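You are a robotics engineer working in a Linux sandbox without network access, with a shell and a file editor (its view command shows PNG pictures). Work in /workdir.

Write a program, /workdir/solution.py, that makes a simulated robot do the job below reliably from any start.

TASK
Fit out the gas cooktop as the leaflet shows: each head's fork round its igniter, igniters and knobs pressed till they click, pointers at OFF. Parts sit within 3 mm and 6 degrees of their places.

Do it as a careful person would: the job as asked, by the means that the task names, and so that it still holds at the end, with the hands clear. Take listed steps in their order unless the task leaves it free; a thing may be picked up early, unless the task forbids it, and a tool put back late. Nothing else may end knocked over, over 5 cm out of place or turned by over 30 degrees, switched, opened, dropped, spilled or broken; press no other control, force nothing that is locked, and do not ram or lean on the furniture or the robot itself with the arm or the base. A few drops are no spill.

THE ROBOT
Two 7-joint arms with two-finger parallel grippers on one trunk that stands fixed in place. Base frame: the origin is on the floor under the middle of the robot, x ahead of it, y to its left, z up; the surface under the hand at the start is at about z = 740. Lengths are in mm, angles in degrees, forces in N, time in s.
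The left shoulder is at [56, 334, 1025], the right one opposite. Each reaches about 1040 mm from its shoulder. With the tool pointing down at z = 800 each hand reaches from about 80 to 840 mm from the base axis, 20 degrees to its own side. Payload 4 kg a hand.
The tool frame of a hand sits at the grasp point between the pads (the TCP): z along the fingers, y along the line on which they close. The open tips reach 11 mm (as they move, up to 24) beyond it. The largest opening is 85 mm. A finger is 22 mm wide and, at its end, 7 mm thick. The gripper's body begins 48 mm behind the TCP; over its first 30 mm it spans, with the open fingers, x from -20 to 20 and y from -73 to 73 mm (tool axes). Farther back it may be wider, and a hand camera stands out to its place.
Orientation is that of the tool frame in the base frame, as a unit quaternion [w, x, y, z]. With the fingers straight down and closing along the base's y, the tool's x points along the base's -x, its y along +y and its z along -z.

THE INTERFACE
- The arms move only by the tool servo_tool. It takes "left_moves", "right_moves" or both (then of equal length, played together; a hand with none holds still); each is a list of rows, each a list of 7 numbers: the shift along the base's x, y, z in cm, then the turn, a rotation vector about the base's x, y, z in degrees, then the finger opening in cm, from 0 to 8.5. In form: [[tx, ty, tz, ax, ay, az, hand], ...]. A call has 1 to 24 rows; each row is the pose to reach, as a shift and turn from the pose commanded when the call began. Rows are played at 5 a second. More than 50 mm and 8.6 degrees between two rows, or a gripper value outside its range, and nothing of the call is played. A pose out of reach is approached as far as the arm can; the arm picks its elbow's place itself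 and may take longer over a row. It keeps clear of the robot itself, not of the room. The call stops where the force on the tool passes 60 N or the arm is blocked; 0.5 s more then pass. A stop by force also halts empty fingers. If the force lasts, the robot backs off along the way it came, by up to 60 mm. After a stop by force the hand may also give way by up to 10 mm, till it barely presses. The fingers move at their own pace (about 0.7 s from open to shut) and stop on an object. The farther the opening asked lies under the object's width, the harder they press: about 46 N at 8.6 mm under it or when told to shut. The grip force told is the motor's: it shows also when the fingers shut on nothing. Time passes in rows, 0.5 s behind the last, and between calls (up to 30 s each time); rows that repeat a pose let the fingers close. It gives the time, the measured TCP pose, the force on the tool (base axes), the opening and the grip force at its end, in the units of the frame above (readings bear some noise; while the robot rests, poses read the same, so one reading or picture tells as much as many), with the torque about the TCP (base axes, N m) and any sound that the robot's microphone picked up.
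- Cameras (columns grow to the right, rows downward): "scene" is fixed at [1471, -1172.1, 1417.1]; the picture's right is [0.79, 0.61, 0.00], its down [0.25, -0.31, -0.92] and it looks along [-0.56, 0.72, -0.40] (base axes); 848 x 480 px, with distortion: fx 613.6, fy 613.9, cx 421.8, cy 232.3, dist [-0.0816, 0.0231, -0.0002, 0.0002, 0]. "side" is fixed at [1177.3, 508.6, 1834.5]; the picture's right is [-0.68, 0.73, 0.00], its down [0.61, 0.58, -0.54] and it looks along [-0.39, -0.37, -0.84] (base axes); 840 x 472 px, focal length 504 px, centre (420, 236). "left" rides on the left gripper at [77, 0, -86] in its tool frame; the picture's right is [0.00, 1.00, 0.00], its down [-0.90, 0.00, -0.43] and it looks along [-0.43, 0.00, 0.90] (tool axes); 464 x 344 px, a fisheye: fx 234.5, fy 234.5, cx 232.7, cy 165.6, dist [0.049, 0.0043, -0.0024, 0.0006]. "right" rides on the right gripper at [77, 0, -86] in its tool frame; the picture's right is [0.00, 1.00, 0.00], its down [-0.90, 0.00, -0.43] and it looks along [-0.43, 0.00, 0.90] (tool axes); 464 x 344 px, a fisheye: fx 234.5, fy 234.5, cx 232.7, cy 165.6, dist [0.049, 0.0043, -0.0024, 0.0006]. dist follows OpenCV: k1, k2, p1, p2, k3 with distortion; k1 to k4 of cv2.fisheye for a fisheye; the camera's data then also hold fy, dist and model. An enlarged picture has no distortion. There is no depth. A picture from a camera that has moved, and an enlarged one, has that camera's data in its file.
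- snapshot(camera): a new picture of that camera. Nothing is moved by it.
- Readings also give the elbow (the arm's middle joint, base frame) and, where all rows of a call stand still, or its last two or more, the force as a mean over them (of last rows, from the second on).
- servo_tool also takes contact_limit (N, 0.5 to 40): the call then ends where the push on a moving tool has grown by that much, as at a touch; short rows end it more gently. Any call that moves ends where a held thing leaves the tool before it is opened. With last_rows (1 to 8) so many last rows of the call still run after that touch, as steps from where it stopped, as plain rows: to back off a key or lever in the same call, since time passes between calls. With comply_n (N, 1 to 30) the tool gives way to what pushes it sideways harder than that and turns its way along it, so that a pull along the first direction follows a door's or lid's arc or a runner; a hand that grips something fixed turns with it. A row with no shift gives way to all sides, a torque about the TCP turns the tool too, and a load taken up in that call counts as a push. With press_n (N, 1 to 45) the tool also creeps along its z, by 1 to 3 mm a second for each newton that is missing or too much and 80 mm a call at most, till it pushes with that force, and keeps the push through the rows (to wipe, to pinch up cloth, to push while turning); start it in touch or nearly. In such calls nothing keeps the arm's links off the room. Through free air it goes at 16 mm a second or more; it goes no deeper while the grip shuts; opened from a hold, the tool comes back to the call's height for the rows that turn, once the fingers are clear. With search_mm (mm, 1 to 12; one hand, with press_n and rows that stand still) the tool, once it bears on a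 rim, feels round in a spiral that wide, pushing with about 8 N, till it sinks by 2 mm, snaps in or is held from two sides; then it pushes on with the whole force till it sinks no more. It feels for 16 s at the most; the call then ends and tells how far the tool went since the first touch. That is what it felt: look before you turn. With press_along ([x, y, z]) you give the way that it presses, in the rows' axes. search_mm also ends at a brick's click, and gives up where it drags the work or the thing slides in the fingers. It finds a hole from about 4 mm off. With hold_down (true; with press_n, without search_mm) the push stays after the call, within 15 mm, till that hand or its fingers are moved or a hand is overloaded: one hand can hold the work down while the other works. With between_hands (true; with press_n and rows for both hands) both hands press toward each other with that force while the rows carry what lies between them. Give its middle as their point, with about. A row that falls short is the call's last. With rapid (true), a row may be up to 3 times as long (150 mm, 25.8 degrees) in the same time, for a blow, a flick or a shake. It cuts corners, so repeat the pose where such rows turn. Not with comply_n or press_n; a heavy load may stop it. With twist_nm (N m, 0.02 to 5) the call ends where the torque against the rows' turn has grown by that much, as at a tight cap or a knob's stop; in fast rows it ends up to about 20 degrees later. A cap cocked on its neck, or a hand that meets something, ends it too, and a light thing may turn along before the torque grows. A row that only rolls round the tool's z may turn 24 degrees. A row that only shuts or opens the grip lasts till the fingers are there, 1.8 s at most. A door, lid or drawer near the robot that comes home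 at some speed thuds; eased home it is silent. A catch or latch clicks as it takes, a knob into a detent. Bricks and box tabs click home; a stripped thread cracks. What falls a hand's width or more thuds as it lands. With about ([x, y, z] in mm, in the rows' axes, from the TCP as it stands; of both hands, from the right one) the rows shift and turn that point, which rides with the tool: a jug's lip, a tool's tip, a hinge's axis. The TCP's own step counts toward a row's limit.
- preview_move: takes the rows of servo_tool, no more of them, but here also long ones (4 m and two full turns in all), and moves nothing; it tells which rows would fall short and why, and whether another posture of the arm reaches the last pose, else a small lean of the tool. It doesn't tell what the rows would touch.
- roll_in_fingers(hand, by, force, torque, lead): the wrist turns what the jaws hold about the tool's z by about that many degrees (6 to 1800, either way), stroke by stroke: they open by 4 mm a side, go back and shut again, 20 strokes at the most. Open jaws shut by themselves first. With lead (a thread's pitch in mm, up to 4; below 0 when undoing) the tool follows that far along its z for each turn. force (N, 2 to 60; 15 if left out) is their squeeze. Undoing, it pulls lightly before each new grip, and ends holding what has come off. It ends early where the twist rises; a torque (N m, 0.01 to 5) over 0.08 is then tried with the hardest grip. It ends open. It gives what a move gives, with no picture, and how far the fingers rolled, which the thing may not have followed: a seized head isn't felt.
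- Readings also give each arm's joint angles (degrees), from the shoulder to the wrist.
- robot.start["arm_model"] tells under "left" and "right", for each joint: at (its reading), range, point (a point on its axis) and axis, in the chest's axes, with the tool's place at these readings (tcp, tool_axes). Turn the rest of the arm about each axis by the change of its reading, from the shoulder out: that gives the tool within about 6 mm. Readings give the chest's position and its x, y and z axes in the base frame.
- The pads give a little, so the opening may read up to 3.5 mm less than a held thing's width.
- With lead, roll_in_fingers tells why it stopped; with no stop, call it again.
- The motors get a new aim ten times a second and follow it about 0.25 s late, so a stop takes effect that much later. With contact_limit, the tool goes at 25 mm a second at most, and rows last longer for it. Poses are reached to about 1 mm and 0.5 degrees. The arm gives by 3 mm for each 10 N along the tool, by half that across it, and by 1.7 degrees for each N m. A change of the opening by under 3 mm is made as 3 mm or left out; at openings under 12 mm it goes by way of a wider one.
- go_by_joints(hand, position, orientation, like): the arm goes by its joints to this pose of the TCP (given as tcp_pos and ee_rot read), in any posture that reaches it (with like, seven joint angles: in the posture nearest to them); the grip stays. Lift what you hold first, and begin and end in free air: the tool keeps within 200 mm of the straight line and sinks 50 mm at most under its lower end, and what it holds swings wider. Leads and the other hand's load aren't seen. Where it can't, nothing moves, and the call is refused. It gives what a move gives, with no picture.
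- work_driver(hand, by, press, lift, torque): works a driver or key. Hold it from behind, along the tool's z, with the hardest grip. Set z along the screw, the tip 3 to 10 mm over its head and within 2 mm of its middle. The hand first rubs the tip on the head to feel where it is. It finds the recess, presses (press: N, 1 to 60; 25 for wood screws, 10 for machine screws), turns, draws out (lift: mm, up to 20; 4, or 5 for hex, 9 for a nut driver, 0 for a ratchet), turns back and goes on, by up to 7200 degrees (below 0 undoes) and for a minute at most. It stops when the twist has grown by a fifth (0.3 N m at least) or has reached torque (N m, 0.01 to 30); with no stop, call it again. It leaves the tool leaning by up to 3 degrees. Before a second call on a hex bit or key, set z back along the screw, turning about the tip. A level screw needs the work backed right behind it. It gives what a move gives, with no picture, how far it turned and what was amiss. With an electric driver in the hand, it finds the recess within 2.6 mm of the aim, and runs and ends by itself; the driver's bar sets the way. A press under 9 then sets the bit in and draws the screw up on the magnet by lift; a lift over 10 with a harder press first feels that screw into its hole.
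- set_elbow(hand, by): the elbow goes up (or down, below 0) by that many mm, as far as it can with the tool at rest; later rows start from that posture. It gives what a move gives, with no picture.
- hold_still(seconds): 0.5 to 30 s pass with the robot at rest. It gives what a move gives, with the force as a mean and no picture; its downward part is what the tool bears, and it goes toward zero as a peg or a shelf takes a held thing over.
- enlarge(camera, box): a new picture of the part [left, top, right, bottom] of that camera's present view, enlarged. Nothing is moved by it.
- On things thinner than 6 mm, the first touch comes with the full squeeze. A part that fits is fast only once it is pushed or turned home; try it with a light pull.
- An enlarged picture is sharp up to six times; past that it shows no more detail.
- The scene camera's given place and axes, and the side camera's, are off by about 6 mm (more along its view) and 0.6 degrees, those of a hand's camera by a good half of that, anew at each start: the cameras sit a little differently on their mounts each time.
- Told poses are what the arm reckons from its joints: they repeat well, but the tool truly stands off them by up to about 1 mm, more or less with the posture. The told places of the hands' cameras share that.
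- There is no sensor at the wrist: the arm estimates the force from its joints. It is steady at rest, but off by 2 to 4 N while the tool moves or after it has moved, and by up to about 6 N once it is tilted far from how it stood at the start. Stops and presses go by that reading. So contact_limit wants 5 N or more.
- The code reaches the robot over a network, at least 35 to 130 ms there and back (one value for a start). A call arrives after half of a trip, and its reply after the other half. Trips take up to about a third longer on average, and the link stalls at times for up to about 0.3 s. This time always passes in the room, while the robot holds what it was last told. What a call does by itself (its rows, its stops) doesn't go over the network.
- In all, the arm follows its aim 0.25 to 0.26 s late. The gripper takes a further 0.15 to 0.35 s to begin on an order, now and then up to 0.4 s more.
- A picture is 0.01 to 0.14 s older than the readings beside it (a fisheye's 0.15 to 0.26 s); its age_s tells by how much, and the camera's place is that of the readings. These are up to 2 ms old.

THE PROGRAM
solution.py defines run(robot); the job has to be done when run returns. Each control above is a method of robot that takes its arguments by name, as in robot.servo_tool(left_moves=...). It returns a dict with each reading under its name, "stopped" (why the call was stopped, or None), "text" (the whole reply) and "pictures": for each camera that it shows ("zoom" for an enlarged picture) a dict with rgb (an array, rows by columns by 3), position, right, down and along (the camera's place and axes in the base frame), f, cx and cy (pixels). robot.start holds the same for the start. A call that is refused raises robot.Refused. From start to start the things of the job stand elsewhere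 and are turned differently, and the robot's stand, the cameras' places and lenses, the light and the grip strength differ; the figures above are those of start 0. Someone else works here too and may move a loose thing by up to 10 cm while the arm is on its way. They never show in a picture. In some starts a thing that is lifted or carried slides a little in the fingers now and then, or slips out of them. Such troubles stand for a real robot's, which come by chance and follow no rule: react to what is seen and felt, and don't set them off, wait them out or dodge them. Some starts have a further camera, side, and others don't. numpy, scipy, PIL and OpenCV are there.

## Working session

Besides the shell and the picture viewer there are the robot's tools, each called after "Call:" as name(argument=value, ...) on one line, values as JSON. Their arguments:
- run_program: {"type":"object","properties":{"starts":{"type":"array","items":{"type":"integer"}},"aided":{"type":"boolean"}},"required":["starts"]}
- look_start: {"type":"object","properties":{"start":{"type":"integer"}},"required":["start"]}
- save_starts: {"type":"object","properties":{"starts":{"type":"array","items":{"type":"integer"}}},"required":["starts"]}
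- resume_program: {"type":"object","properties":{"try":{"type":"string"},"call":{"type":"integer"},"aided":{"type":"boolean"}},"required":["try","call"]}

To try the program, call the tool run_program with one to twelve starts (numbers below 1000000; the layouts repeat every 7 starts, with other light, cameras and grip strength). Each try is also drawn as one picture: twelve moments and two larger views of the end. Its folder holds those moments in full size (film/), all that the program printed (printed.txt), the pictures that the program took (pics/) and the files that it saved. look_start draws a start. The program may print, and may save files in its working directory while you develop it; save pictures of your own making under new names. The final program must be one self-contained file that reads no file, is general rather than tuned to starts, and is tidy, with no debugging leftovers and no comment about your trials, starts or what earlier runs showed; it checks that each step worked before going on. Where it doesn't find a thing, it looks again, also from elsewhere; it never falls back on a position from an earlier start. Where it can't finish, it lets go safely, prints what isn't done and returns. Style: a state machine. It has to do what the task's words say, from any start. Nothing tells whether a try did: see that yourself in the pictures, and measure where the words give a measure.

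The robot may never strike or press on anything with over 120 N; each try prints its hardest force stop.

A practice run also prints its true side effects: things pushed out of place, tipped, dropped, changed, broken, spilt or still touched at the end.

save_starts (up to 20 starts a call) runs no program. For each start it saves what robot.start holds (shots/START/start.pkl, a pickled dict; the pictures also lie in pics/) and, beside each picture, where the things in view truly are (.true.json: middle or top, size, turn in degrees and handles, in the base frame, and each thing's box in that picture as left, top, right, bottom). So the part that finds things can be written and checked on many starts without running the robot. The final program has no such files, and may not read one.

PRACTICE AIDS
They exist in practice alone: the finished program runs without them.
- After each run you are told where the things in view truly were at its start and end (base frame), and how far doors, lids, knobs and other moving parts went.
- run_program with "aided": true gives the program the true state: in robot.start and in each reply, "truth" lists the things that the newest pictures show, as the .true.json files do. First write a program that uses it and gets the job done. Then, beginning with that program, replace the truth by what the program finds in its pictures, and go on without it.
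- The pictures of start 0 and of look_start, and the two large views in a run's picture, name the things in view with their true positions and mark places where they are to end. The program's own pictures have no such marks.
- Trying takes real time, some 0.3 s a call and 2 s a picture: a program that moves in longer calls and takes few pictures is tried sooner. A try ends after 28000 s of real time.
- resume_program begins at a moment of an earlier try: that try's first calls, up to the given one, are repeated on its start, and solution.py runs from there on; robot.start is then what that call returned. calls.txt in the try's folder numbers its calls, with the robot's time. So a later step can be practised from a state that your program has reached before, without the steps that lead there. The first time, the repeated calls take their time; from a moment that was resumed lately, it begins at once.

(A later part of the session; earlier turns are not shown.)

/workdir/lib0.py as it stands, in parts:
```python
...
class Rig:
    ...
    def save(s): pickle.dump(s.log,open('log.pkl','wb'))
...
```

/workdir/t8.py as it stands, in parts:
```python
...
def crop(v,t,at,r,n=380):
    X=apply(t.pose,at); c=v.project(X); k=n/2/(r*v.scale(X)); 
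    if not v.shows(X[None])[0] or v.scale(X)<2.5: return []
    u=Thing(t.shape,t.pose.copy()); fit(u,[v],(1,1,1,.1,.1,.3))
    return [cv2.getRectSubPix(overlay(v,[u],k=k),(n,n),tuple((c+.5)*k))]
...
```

```bash
cd /workdir && for s in $(seq 500 511); do cmp -s runs/035_start$s/solution.py solution.py && echo -n "$s same; "; done; echo; grep -nE "open\(|import |truth|\.save\(|imwrite|start [0-9]|trial|debug" solution.py | head -20
```

```text
500 same; 501 same; 502 same; 503 same; 504 same; 505 same; 506 same; 507 same; 508 same; 509 same; 510 same; 511 same; 
7:import functools
8:import heapq
9:import itertools
11:import cv2
12:import numpy as np
13:from scipy import fft
14:from scipy.optimize import linear_sum_assignment
15:from scipy.spatial.transform import Rotation
846:        for trial in spun:
847:            choose(trial, views, around(trial.pose, 0, 1, 16, 2), 0.5, others)
848:        thing.pose = max(spun, key=lambda trial: (could_rest(trial, others, 4), agreement(trial, views, others))).pose
1535:        trials = [settle(Thing(shape, pose), views, others) for _, pose in best_few(shape, found, others, 20, 3, 12)]
1536:        trials = [trial for trial in trials if could_rest(trial, others, 4) and convincing(trial, views, others)]
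1537:        if not trials:
1539:        best = max(trials, key=lambda trial: agreement(trial, views, others))
1541:        if max(kin, key=lambda trial: agreement(trial, views, others)) is best:
1579:        trials, others = [Thing(part.shape, part.pose), part], self.near(part)
1582:        qualities = [fit_closely(trial, views, (1, 1, 1, 1.5, 1.5, 2), others) for trial in trials]
1583:        part.pose = trials[np.argmax(qualities)].pose
```

```bash
cd /workdir && grep -nE "^class |    def " solution.py | sed -n '1,200p' | awk -F: '$1>1250' ; sed -n '1600,1790p' solution.py
```

```text
1287:    def clear(a, b):
1292:    def at(pose, height):
1317:class Seat:
1322:    def __init__(self, name, shape, pose, entry, under=None, clicks=False):
1344:class Move:
1350:    def __init__(self, cost, part, seat, arm, grasp, turn=0, stroke=None, meeting=None, onward=None):
1356:class Job:
1359:    def __init__(self, robot):
1370:    def run(self):
1387:    def things(self, without=None):
1391:    def near(self, thing, reach=200):
1395:    def over_table(self, height):
1398:    def ground(self, point):
1403:    def rested(self, part):
1409:    def forget(self, part):
1415:    def seated(self):
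1418:    def loose(self):
1421:    def at_hand(self):
1424:    def place(self, seat, turn=0):
1428:    def goal(self):
1436:    def offset(self):
1440:    def sits_right(self, leeway):
1448:    def home(self, arm):
1451:    def park(self, arm):
1456:    def travel(self, arm, pose, load=None):
1463:    def go(self, arm, pose, load=None):
1478:    def set_down(self, pose, slack):
1487:    def holding(self, move=None):
1493:    def close_up(self, arm, thing):
1496:    def look_round(self, spots, radius, distance, count):
1505:    def sight(self, thing, views, reach, turn):
1519:    def recognise(self, arm, thing):
1528:    def inspect(self, part, spot):
1545:    def see_held(self, just_taken=False):
1562:    def see_seat(self, arm, seat):
1576:    def see_placed(self, views):
1586:    def verify(self, arm, view):
1594:    def scan(self, arm):
1608:    def candidates(self, plan, shape, z, count):
1615:    def share_in_view(self, view, thing):
1618:    def is_free(self, thing):
1627:    def free_spots(self, part):
1634:    def is_covered(self, part):
1638:    def best_move(self, part, seat):
1647:        def move(cost, to, turn, index):
1664:    def turning_over(self, part, grasps):
1691:    def rescue(self, part):
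1715:    def clearings(self, part):
1726:    def set_up(self):
1735:    def find_cooktop(self):
1755:    def survey(self):
1765:    def hunt(self):
1786:    def lose(self, part):
1790:    def choose_move(self):
1807:    def drag(self):
1818:    def approach(self):
1829:    def grasp(self):
1843:    def hand_over(self):
1869:    def put_back(self):
1880:    def carry(self):
1893:    def align(self):
1905:    def seat_part(self):
1913:    def release(self):
1920:    def check(self):
1943:    def push_home(self):
1959:    def turn_to_off(self):
1972:    def finish(self):
1977:    def report(self):
        plan = Plan([view], centre[:2] - reach, centre[:2] + reach, 1.5)
        for shape in (GRATE, WOK_RING, RACK, *HEADS.values(), FLAME_RING, *CAPS.values(), KNOB, IGNITER):
            lost = [thing for thing in [*self.parts, self.rack] if thing.shape is shape and thing.pose is None]
            for pose in self.candidates(plan, shape, z, len(lost) + 3) if lost else []:
                thing = Thing(shape, pose)
                if lost and self.is_free(thing) and self.recognise(arm, thing):
                    lost.pop().pose = thing.pose

    def candidates(self, plan, shape, z, count):
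        yaws = np.arange(0, shape.symmetry, 3) if shape in (GRATE, RACK) else [90]
        poses = [pose for score, pose in plan.matches(shape, z, yaws, count) if score > 0.45]
        if shape is IGNITER and self.rack.pose is not None:
            poses = [self.rack.pose @ level(x, 0, 6.5) for x in (-45, 0, 45)] + poses
        return poses

    def share_in_view(self, view, thing):
        return view.shows(apply(thing.pose, thing.shape.edges[:, :3]), self.near(thing)).mean()

    def is_free(self, thing):
        """Whether a thing could stand there, beside those that are known."""
        cloud = apply(thing.pose, np.vstack([thing.shape.cloud(8), [0, 0, 0]])) + [0, 0, 4]
        others = [other for other in self.near(thing, 260) if other not in (self.leaflet, self.table)]
        return (clearance(cloud[None], others)[0] > -3.5
                and all(apart(other.pose, thing.pose) > 15 for other in others if other is not self.rack))

    # ------------------------------------------------------------ choosing

    def free_spots(self, part):
        """The relay spots with room for a part, as seats, the nearest first."""
        spots = [Seat('relay', part.shape, level(*position), 0) for position in RELAY_SPOTS]
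        footprints = apply(np.array([self.place(spot) for spot in spots]), part.shape.cloud(8)) + [0, 0, 3]
        spots = [spot for spot, room in zip(spots, clearance(footprints, self.things(part))) if room > 8]
        return sorted(spots, key=lambda spot: apart(self.place(spot), part.pose))

    def is_covered(self, part):
        """Whether a part lies so far under the plate's edge that it can't be lifted."""
        return clearance(apply(part.pose, part.shape.hull)[None] + [0, 0, 5], [self.cooktop])[0] < -4

    def best_move(self, part, seat):
        """The cheapest move that brings a part into a seat, if need be by way of a relay spot."""
        grasps, others = self.grasps[part.shape], self.things(part)
        turns = np.arange(part.shape.turns) * 360 / part.shape.turns
        pick = grasps.costs(self.arms, self.rested(part).pose, self.near(part, 400))
        if lean_of(part.pose) > (25 if part.shape.bands else 70) or self.is_covered(part):
            pick += np.inf
        place = grasps.costs(self.arms, self.place(seat), others)

        def move(cost, to, turn, index):
            return Move(cost, part, to, self.arms[index[0]], grasps.poses[index[1], index[2]], turn)

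        costs, indices = pairings(pick, place)
        costs[(turns % part.shape.symmetry != 0) & (seat in self.seats)] = np.inf
        best = np.argmin(costs + np.abs(wrap(turns)) * 1e-4)
        moves = [move(costs[best], seat, turns[best], indices[best])]
        awkward = costs[best] > 4 and np.isfinite(pick.min()) and seat in self.seats
        for spot in self.free_spots(part)[:8] if awkward else []:
            if apart(self.place(spot), part.pose) > 20:
                there = grasps.costs(self.arms, self.place(spot), others)
                (first, indices), (second, _) = pairings(pick, there), pairings(there, place)
                fits = (turns[:, None] + turns) % part.shape.symmetry == 0
                total = first + np.where(fits, second, np.inf).min(1) + 4
                moves.append(move(total.min(), spot, turns[total.argmin()], indices[total.argmin()]))
        return min(moves, key=lambda move: move.cost)

    def turning_over(self, part, grasps):
        """A move that brings an overturned part between the hands, and on from the other one to a free spot.

        At the meeting its top faces the taker, whose camera is on top, while the giver's is in front."""
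        picks, spots = grasps.costs(self.arms, self.rested(part).pose, self.near(part, 400)), self.free_spots(part)
        if not (spots and np.isfinite(picks.min())):
            return None
        index, turn, way = np.unravel_index(picks.argmin(), picks.shape)
        giver, taker, grasp = self.arms[index], self.arms[1 - index], grasps.poses[turn, way]
        attitudes = around(frame(turn=(90 * giver.side, 0, 0)), 0, 1, 180, 5)
        attitude = max(attitudes, key=lambda pose: (pose @ grasp)[0, 0])
        usual = self.grasps[part.shape]
        facing = np.argmax((attitude @ usual.poses[:, 0])[:, 2, 0])
        holds = raised(usual.poses[facing, :5], 0 if np.isfinite(usual.own[facing, :5]).all() else OVER_FORK)
        ends = [*itertools.product(spots, range(0, 360, 15), holds)]
        tools = np.array([self.place(spot, turn) @ hold for spot, turn, hold in ends])
        costs = tool_costs([taker], tools, grasps.cloud, self.things(part))[0] + (tilt_of(tools) / 16) ** 2
        costs += np.linalg.norm(tools[:, :2, 3] - MEETINGS[0][:2], axis=1) / 200
        spot, turn, hold = ends[costs.argmin()]
        onward = Move(costs.min(), part, spot, taker, hold, turn)
        onward.origin = self.place(spot, turn)
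        for x, y, height in MEETINGS if np.isfinite(onward.cost) else []:
            meeting = shifted(attitude, (x, y * giver.side, self.over_table(height)))
            if all(arm.can_follow([self.home(arm), backed(tool, LOOK), tool])
                   for arm, tool in ((giver, meeting @ grasp), (taker, meeting @ hold))):
                return Move(picks.min() + onward.cost, part, None, giver, grasp, meeting=meeting, onward=onward)

    def rescue(self, part):
        """A move for a part that can't go to a seat from where it lies: to a free spot, or else just aside."""
        others, spots = self.things(part), [self.place(spot) for spot in self.free_spots(part)[:7]]
        overturned = part.shape.flat and lean_of(part.pose) > 125
        table = Grasps(part.shape, overturned)
        grasps, liftable = table.poses[np.isfinite(table.own)], spots and not self.is_covered(part)
        move = overturned and liftable and self.turning_over(part, table)
        if move:
            return move
        if part.shape.bands and not (overturned and lean_of(part.pose) > 160):
            holds = Holds(self.rested(part), self.arms, others)
            grasps = holds.as_it_lies() if holds.lean > 25 else grasps
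            plan = liftable and plan_righting(holds, spots)
            if plan:
                cost, arm, grasp, end = plan
                return Move(cost, part, Seat('relay', part.shape, inverse(self.cooktop.pose) @ end, 0), arm, grasp)
        for move in self.clearings(part):
            if np.isfinite(move.cost):
                return move
        plan = plan_drag(self.rested(part), grasps, self.arms, others)
        if plan:
            cost, arm, tool, stroke = plan
            return Move(cost, part, None, arm, inverse(part.pose) @ tool, stroke=stroke)

    def clearings(self, part):
        """Moves that take the loose parts close beside a part away; the big ones stay off the plate."""
        outline = apply(part.pose, part.shape.hull)[None] - [0, 0, 30]
        for other in self.at_hand():
            if other is not part and clearance(outline, [other])[0] < 18:
                yield from (self.best_move(other, spot) for spot in self.free_spots(other)
                            if apart(self.place(spot), part.pose) > 90 + other.shape.size
                            and (other.shape.size < 50 or spot.pose[2, 3] < 0))

    # ------------------------------------------------------------ states

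    def set_up(self):
        for arm in self.arms:
            if not any(arm.unfold(self.home(arm)) for _ in range(3)):
                return self.report
            if not arm.calibrate():
                arm.follow([shifted(self.home(arm), (60, arm.side * 60, -60))])
                arm.calibrate()
        return self.find_cooktop

    def find_cooktop(self):
        beside, above = [arm.picture(WIDE) for arm in self.arms], []
        for x in (600, 680, 540):
            for arm in self.arms:
                self.travel(arm, tool_pose((x, arm.side * 90, self.over_table(300)), -20 * arm.side, 10))
                above.append(arm.picture(WIDE))
            plan = Plan(above, (350, -350), (1000, 350), 3)
            self.cooktop.pose = plan.matches(COOKTOP, self.over_table(PLATE), np.arange(60, 120, 1.5), 1)[0][1]
            refit = functools.partial(fit, sigma=(5, 5, 8, 0.01, 0.01, 2), windows=(5, 3, 2))
            refit(self.cooktop, above)
            if any(refit(Thing(COOKTOP, self.cooktop.pose), [view]) > 0.6 for view in above):
                break
        else:
            return self.finish
        self.table.pose = level(0, 0, self.cooktop.pose[2, 3] - PLATE)
        poses = [self.cooktop.pose @ level(x, 280 + y, -PLATE, yaw)
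                 for x in spread(180, 8) for y in spread(32, 8) for yaw in spread(9, 3)]
        choose_sheet(self.leaflet, beside + above, poses, [self.cooktop])
        return self.survey

    def survey(self):
        """Look over the table from one place after another, until every part's place is known."""
        places = [(540, 430, 10), (720, 430, 20)], [(400, 450, 5), (600, 260, 10), (780, 300, 25), (640, 560, 15)]
        for group, arm in itertools.product(places, self.arms[::-1]):
            for x, y, tilt in group:
                if any(thing.pose is None for thing in [*self.parts, self.rack]):
                    self.travel(arm, tool_pose((x, arm.side * y, self.over_table(320)), 0, tilt))
                    self.scan(arm)
        return self.hunt

    def hunt(self):
        """Search the next spot for a missing part, which may lie in any attitude and on anything."""
        part = next((part for part in self.loose() if part.pose is None and self.unsearched[part]), None)
        if not part:
            return self.choose_move
        shape, last_seen = part.shape, len(self.unsearched[part]) > len(SEARCH_SPOTS)
        spot, found = self.ground(self.unsearched[part].pop(0)) + [0, 0, 10], []
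        reach, step = (120, 2) if shape is GRATE else (60, 1.25)
        tiles = [spot + [*shift, 0] for shift in itertools.product({reach - 120, 120 - reach}, repeat=2)]
        arm, pictures = self.look_round(tiles, 95 + shape.size, 330, 2)
        self.verify(arm, arm.picture(WIDE))
        for tile, views in zip(tiles, pictures):
            if views:
                poses = find_anyhow(shape, views, tile[:2], reach, self.over_table(np.arange(5, 115, 9)), step,
                                    self.things())
                found += best_few(shape, poses, self.things(), 4, 25, 180)
        found.sort(key=lambda item: item[0] * (np.linalg.norm(shape.middle(item[1]) - spot) / 500 - 1))
        likely = [shape.middle(pose) for _, pose in best_few(shape, found, self.things(), 3 + last_seen, 25, 180)]
        any(self.inspect(part, place) for place in likely + [spot] * last_seen)
        return self.hunt

    def lose(self, part):
        self.forget(part)
        return self.hunt

    def choose_move(self):
```

```bash
cd /workdir && python3 - <<'E'
from PIL import Image, ImageDraw
im=Image.new('RGB',(4*480,3*300))
D=ImageDraw.Draw(im)
for k,s in enumerate(range(500,512)):
    f=Image.open(f'runs/035_start{s}/film.png').convert('RGB')
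    w,h=f.size
    c=f.crop((w//2,h-400,w,h)).resize((480,300))
    im.paste(c,(k%4*480,k//4*300)); D.rectangle([k%4*480,k//4*300,k%4*480+30,k//4*300+12],fill='black'); D.text((k%4*480+2,k//4*300),str(s),fill='yellow')
im.save('v/end035.png')
E
```

```text
(no output)
```

View /workdir/v/end035.png

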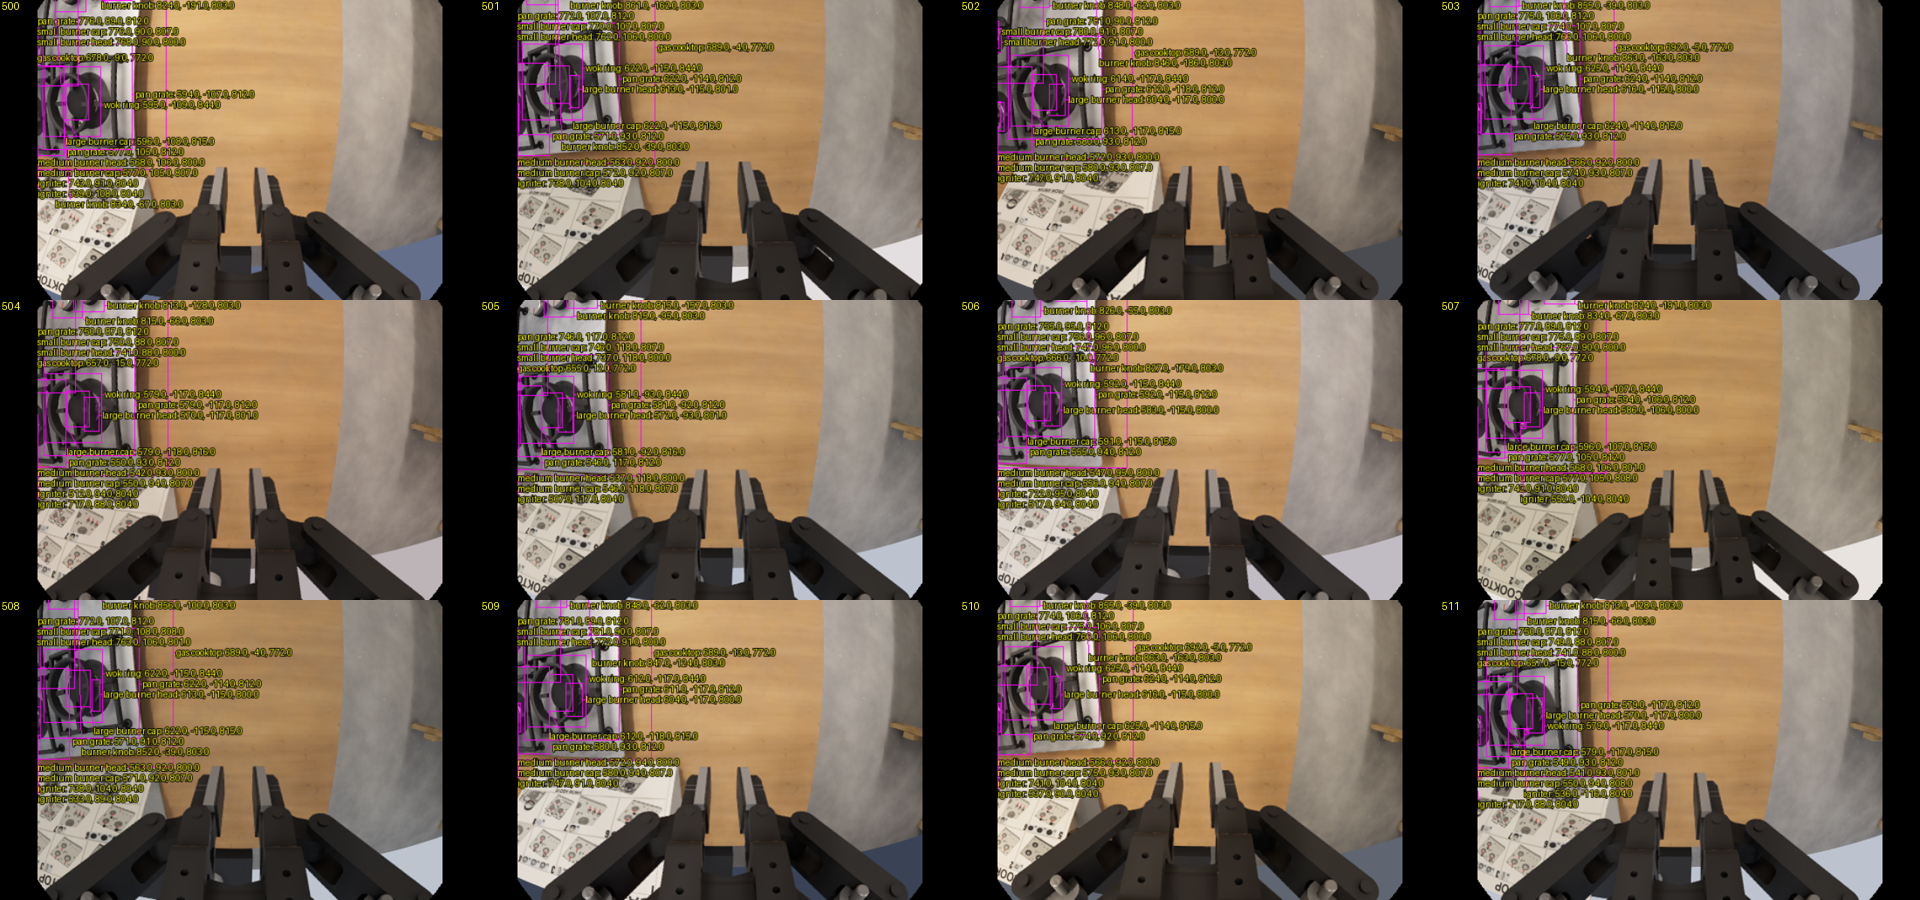

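```bash
cd /workdir && sed -n '1456,1562p;1790,1983p' solution.py
```

```text
    def travel(self, arm, pose, load=None):
        """Take the hand to a pose over everything in the way, once the other hand has made room."""
        other = self.arms[arm is self.arms[0]]
        if other.pose[1, 3] * other.side < 400 or other.pose[2, 3] < self.over_table(280):
            self.park(other)
        return self.go(arm, pose, load)

    def go(self, arm, pose, load=None):
        cloud = hand_cloud(max(arm.width, arm.opening) - PLAY)
        if load:
            cloud = np.vstack([cloud, apply(self.move.held, load.shape.cloud(8))])
        for _ in range(2):
            way = route(arm, pose, cloud, self.things(load))
            if way and arm.follow(way, 35 if load else 48):
                return True
            if load and not self.holding():
                return False
            if not way:
                break
        arm.snags.append(pose)
        return False

    def set_down(self, pose, slack):
        """Lower the held part till it touches, and help it in if that is more than `slack` too high; True if in."""
        arm = self.move.arm
        arm.feel(raised(pose, -1.5), 2.5)
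        for remedy in (lambda: arm.press(8), arm.probe):
            if self.holding() and arm.pose[2, 3] - pose[2, 3] > slack:
                remedy()
        return self.holding() and arm.pose[2, 3] - pose[2, 3] <= slack

    def holding(self, move=None):
        move = move or self.move
        return move.arm.opening == 0 and abs(move.arm.width - move.part.shape.width) < 4

    # ------------------------------------------------------------ seeing

    def close_up(self, arm, thing):
        return arm.look(thing.shape.middle(thing.pose), max(thing.shape.size + 10, 22))

    def look_round(self, spots, radius, distance, count):
        """The arm that looked, and for each of the spots its pictures of a ball there, from several sides."""
        arm, poses = plan_views(np.mean(spots, 0), distance, count, self.arms, self.things())
        arm.opening, views = 85.0, [[] for _ in spots]
        for pose in poses:
            self.travel(arm, pose)
            views = [earlier + arm.look(spot, radius) for earlier, spot in zip(views, spots)]
        return arm, views

    def sight(self, thing, views, reach, turn):
        """Refit a thing that is known within `reach` mm and `turn` degrees.

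        Returns how well it matches, or 0 if it is not there."""
        before, others = thing.pose, self.near(thing)
        turn = turn if thing.shape.symmetry > 5 and lean_of(before) < 25 else 0
        choose(thing, views, around(thing.pose, reach, 1), 0.6, others)
        choose(thing, views, around(thing.pose, 0, 1, turn, 1), 0.4, others)
        quality = fit(thing, views, (2, 2, 1, 0.01, 0.01, 3 if turn else 0.01), others)
        if quality > (0.55 if lean_of(before) < 25 else 0.4):
            return quality
        thing.pose = before
        return 0

    def recognise(self, arm, thing):
        """Whether a thing is at about its pose, and fits there better than the others of its kind."""
        shape, pose = thing.shape, thing.pose
        views, turn = self.close_up(arm, thing), 4 if shape in (GRATE, RACK) else shape.symmetry / 2
        quality = self.sight(thing, views, 4, turn)
        return (quality > (0.75 if shape is RACK else 0) and self.share_in_view(views[0], thing) > 0.5
                and (not shape.dark or views[0].is_dark(thing))
                and all(self.sight(Thing(rival, pose), views, 7, 180) < quality for rival in rivals(shape)))

    def inspect(self, part, spot):
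        """Look closely for a part that lies anyhow at a spot; True if it is there."""
        shape, others = part.shape, self.things(part)
        _, (views,) = self.look_round([spot], shape.size + 28, max(190, 2.2 * shape.size), 3)
        if len(views) < 2:
            return False
        found = find_anyhow(shape, views, spot[:2], 22, spot[2] + spread(24, 6), 2 if shape is GRATE else 0.8, others)
        trials = [settle(Thing(shape, pose), views, others) for _, pose in best_few(shape, found, others, 20, 3, 12)]
        trials = [trial for trial in trials if could_rest(trial, others, 4) and convincing(trial, views, others)]
        if not trials:
            return False
        best = max(trials, key=lambda trial: agreement(trial, views, others))
        kin = [best] + [settle(Thing(rival, best.pose), views, others) for rival in rivals(shape)]
        if max(kin, key=lambda trial: agreement(trial, views, others)) is best:
            part.pose = best.pose
        return part.pose is not None

    def see_held(self, just_taken=False):
        """Refit the part between the pads, where it may have slid, or turned as they shut; True if it is there."""
        move, arm, part = self.move, self.move.arm, self.move.part
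        part.pose = arm.pose @ move.held
        if not self.holding():
            return False
        views = self.close_up(arm, part)
        part.pose = arm.pose @ move.held
        pads = level(*apply(arm.pose, (0, 0, tip_reach(arm.width) - 8)), heading_of(arm.pose))
        slides = [pads @ frame((x, 0, z)) @ inverse(pads) for x in spread(3, 0.5) for z in spread(8, 1)]
        choose(part, views, np.array(slides) @ part.pose, 0.25)
        if just_taken and part.shape.symmetry > 5 and part.shape is not GRATE:
            choose(part, views, around(part.pose, 0, 1, 12, 1), 0.3, reluctance=0.02)
        quality = fit_closely(part, views, (1, 0.4, 1.5, 1, 2, 2 if just_taken else 0.4), axes=pads)
        move.held = inverse(arm.pose) @ part.pose
        return quality > (0.45 if move.seat in self.seats else 0.3)

    def see_seat(self, arm, seat):
    def choose_move(self):
        """Take the next step of the leaflet: go on with the part last handled, or else with the one best at hand."""
        step = next(([s for s in step if not s.part] for step in self.steps if not all(s.part for s in step)), [])
        last, moves = self.move and self.move.part, []
        for shape in {seat.shape: None for seat in step}:
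            parts = [part for part in self.at_hand() if part.shape is shape]
            options = [[self.best_move(part, seat) for part in parts] for seat in step if seat.shape is shape]
            pairs = linear_sum_assignment([[min(move.cost, 99) for move in row] for row in options])
            moves += [options[row][column] for row, column in zip(*pairs)]
        moves.sort(key=lambda move: (not (move.part is last and (move.cost < 99 or lean_of(last.pose) > 4)), move.cost))
        for move in moves:
            self.move = move if np.isfinite(move.cost) else self.rescue(move.part)
            if self.move:
                self.tries[self.move.part] += 1
                return self.approach if self.move.stroke is None else self.drag
        return self.finish

    def drag(self):
        move, arm, part = self.move, self.move.arm, self.move.part
        pose, arm.opening = part.pose @ move.grasp, TIPS
        if self.travel(arm, raised(pose, 40)) and arm.lower(pose, [16, 7]) and not arm.feel(raised(pose, -12), 2, 6):
            arm.stroke(move.stroke)
            part.pose = shifted(part.pose, move.stroke)
        arm.snags.append(pose)
        arm.follow([raised(arm.pose, 12)], 4)
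        arm.follow([raised(arm.pose, LOOK)])
        return self.lose(part)

    def approach(self):
        move, arm, part = self.move, self.move.arm, self.move.part
        arm.opening = min(part.shape.width + PLAY, 85)
        if not self.travel(arm, raised(part.pose @ move.grasp, LOOK)):
            self.park(arm)
            return self.choose_move
        if not self.sight(part, self.close_up(arm, part), 5, 12 if part.shape is GRATE else part.shape.symmetry / 2):
            arm.snags.append(arm.pose)
            return self.lose(part)
        return self.grasp if alike(part.pose, move.origin, 5, 6) else self.choose_move

    def grasp(self):
        move, arm, part = self.move, self.move.arm, self.move.part
        move.origin, pose = part.pose, part.pose @ move.grasp
        tips = apply(pose, self.grasps[part.shape].cloud)[:, 2].min()
        top = apply(part.pose, part.shape.hull)[:, 2].max() - tips
        if arm.lower(pose, [top + 14, top + 4]) and arm.feel(pose, 5):
            arm.grip(0)
            move.held = inverse(arm.pose) @ part.pose
            move.held[1, 3] = inverse(move.grasp)[1, 3]
            if self.holding() and arm.follow([raised(pose, 20)], 6) and self.see_held(just_taken=True):
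                return self.carry if move.seat else self.hand_over
        arm.snags.append(pose)
        return self.put_back

    def hand_over(self):
        """Pass an overturned part to the other hand, which then holds it the right way up."""
        move, giver, part, onward = self.move, self.move.arm, self.move.part, self.move.onward
        taker, homes = onward.arm, {arm: self.home(arm) for arm in self.arms}
        self.park(taker)
        taker.opening = min(part.shape.width + PLAY, 85)
        if not (self.travel(giver, homes[giver], part) and self.see_held()):
            return self.put_back
        ready = giver.follow([move.meeting @ inverse(move.held)], 35)
        part.pose = giver.pose @ move.held
        if ready and self.holding() and taker.follow([backed(part.pose @ onward.grasp, LOOK)]):
            views, hand = self.close_up(taker, part), [Thing(hand_shape(giver.width), giver.pose)]
            choose(part, views, part.pose @ around(frame(), 5, 1), 0.6, hand)
            seen = fit(part, views, (2, 2, 2, 1, 1, 1), hand) > 0.45
            pose = part.pose @ onward.grasp
            if seen and all(taker.follow([backed(pose, gap)], 25) for gap in (26, 16)) and taker.feel(pose, 5):
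                taker.grip(0)
                onward.held = inverse(taker.pose) @ part.pose
                self.move = onward if self.holding(onward) else move
        first, second = (giver, taker) if self.move is onward else (taker, giver)
        first.grip(part.shape.width + PLAY)
        if not alike(first.pose, homes[first], 6, 4):
            first.follow([backed(first.pose, LOOK), homes[first]], 35)
        second.follow([homes[second]], 35)
        return self.carry if self.move is onward and self.see_held(just_taken=True) else self.put_back

    def put_back(self):
        """Set whatever is still held down where it came from, and look for the part anew."""
        move, arm, part = self.move, self.move.arm, self.move.part
        pose = move.origin @ inverse(move.held)
        if self.holding() and self.travel(arm, raised(pose, 30), part) and arm.lower(pose, [19, 11]):
            self.set_down(pose, 4)
            part.pose = move.origin
        arm.grip(part.shape.width + PLAY)
        arm.follow([raised(arm.pose, LOOK)])
        return self.lose(part)

    def carry(self):
        """Bring the part near its seat, to where the camera sees the seat beyond it."""
        arm, part, seat = self.move.arm, self.move.part, self.move.seat
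        heading = np.radians(heading_of(self.goal()))
        back = part.shape.width / 2 + 14 if seat.entry and part.shape.size < 50 else 0
        pose = shifted(self.goal(), (-back * np.cos(heading), -back * np.sin(heading), seat.entry + 30))
        arrived = self.travel(arm, pose, part)
        if not (self.see_held() and arrived):
            return self.put_back
        if seat.entry:
            self.see_seat(arm, seat)
        return self.align

    def align(self):
        arm, entry = self.move.arm, self.move.seat.entry
        for _ in range(3):
            goal = self.goal()
            arrived = (arm.follow([raised(goal, max(arm.pose[2, 3] - goal[2, 3], entry + 22))], 20)
                       and arm.lower(goal, [entry + 13, entry + 5]))
            if not (self.see_held() and arrived):
                return self.put_back
            if np.linalg.norm((self.goal() - goal)[:3, 3] * [1, 1, 0.3]) < 1:
                break
        return self.seat_part

    def seat_part(self):
        arm, seat = self.move.arm, self.move.seat
        arm.clicked = False
        self.move.sunk = self.set_down(self.goal(), 3.5 if seat.clicks else 2.5 if seat.entry else np.inf)
        if seat.clicks and self.holding() and not arm.clicked:
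            arm.press(0.55 * arm.squeeze)
        return self.release

    def release(self):
        arm, part = self.move.arm, self.move.part
        part.pose = arm.pose @ self.move.held
        arm.grip(part.shape.width + PLAY)
        arm.follow([raised(arm.pose, 30), raised(arm.pose, LOOK)], 25)
        return self.check

    def check(self):
        """See whether the part sits right.

        A cap's edges hardly show against its burner: it is right if it sank into its recess and now covers it."""
        move, arm, part, seat = self.move, self.move.arm, self.move.part, self.move.seat
        views, snapped, is_cap = self.close_up(arm, part), seat.clicks and arm.clicked, part.shape in CAPS.values()
        if is_cap and seat in self.seats and move.sunk and any(view.is_dark(part) for view in views):
            seat.part, part.pose = part, self.place(seat)
            return self.choose_move
        if self.see_placed(views) < (0.4 if snapped or is_cap else 0.6):
            return self.lose(part)
        if snapped and part.shape is KNOB and abs(yaw_of(self.offset())) > 3 and self.tries[part] < MOST_TRIES:
            return self.turn_to_off
        right = self.sits_right(2 if snapped else 1)
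        if lean_of(part.pose) < 3:
            part.pose = upright(part.pose)
        if right:
            if snapped or not seat.clicks:
                seat.part, part.pose = part, self.place(seat, move.turn) if snapped else part.pose
            elif move.pushes:
                return self.push_home
        return self.choose_move

    def push_home(self):
        """Press a part that has not clicked yet with the finger tips, which can push harder than the grip."""
        move, arm, part = self.move, self.move.arm, self.move.part
        arm.grip(TIPS)
        pose = self.goal()
        top = apply(part.pose, (0, 0, part.shape.top[1]))
        pose = shifted(pose, top - apply(pose, (-10, 0, tip_reach(TIPS))))
        arm.lower(pose, [16, 7])
        arm.feel(raised(pose, -2), 2.5)
        while move.pushes and not arm.clicked:
            arm.press(move.pushes.pop(0))
        arm.follow([raised(pose, 20)], 25)
        arm.opening = part.shape.width + PLAY
        arm.follow([raised(self.goal(), LOOK)], 25)
        return self.check

    def turn_to_off(self):
        """Turn back a knob whose pointer has strayed as it was pressed home."""
        move, arm, part = self.move, self.move.arm, self.move.part
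        self.tries[part] += 1
        pose = part.pose @ move.grasp
        arrived = arm.lower(pose, [36, 26]) and arm.feel(pose, 5)
        move.held = inverse(arm.pose) @ part.pose
        if arrived:
            arm.grip(0)
            pose = part.pose @ level(0, 0, 0, -yaw_of(self.offset())) @ inverse(move.held)
            arm.servo([blend(arm.pose, pose, min(row / 4, 1)) for row in range(1, 8)], twist_nm=0.4)
        return self.release

    def finish(self):
        for arm in self.arms:
            self.travel(arm, self.home(arm))
        return self.report

    def report(self):
        undone = [seat.name for seat in self.seats if not seat.part]
        print('Not done: ' + ', '.join(undone) if undone else 'The cooktop is fitted out.')


def run(robot):
    Job(robot).run()
```

```bash
cd /workdir && python3 - <<'E'
import glob
for d in sorted(glob.glob('runs/035_*')+glob.glob('runs/034_*')):
    L=[l.split() for l in open(d+'/calls.txt')]; L=[(int(l[0]),float(l[1]),l[3]) for l in L]
    E=[l for l in L if l[2]=='enlarge']; out=[]
    for k in range(2,len(E)-10):
        if E[k][1]>95 and E[k+3][0]==E[k][0]+3 and E[k-1][0]<E[k][0]-1 and E[k+4][0]>E[k][0]+4:
            out.append('t%.0f: moves between the last two looks %d, after the last look %d'%(E[k][1],E[k-1][0]-E[k-2][0]-1,E[k][0]-E[k-1][0]-1))
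    print(d[5:],out)
E
cmp solution.py old/final_034.py && echo unchanged
```

```text
034_start411 ['t309: moves between the last two looks 2, after the last look 7', 't483: moves between the last two looks 2, after the last look 8']
035_start500 []
035_start501 ['t452: moves between the last two looks 5, after the last look 4']
035_start502 ['t442: moves between the last two looks 1, after the last look 7']
035_start503 ['t520: moves between the last two looks 5, after the last look 4', 't695: moves between the last two looks 5, after the last look 4']
035_start504 []
035_start505 ['t307: moves between the last two looks 2, after the last look 7']
035_start506 []
035_start507 ['t316: moves between the last two looks 2, after the last look 8', 't464: moves between the last two looks 5, after the last look 4']
035_start508 ['t272: moves between the last two looks 5, after the last look 4', 't683: moves between the last two looks 5, after the last look 4']
035_start509 ['t419: moves between the last two looks 2, after the last look 7', 't619: moves between the last two looks 5, after the last look 4']
035_start510 ['t223: moves between the last two looks 2, after the last look 7']
035_start511 []
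unchanged
```

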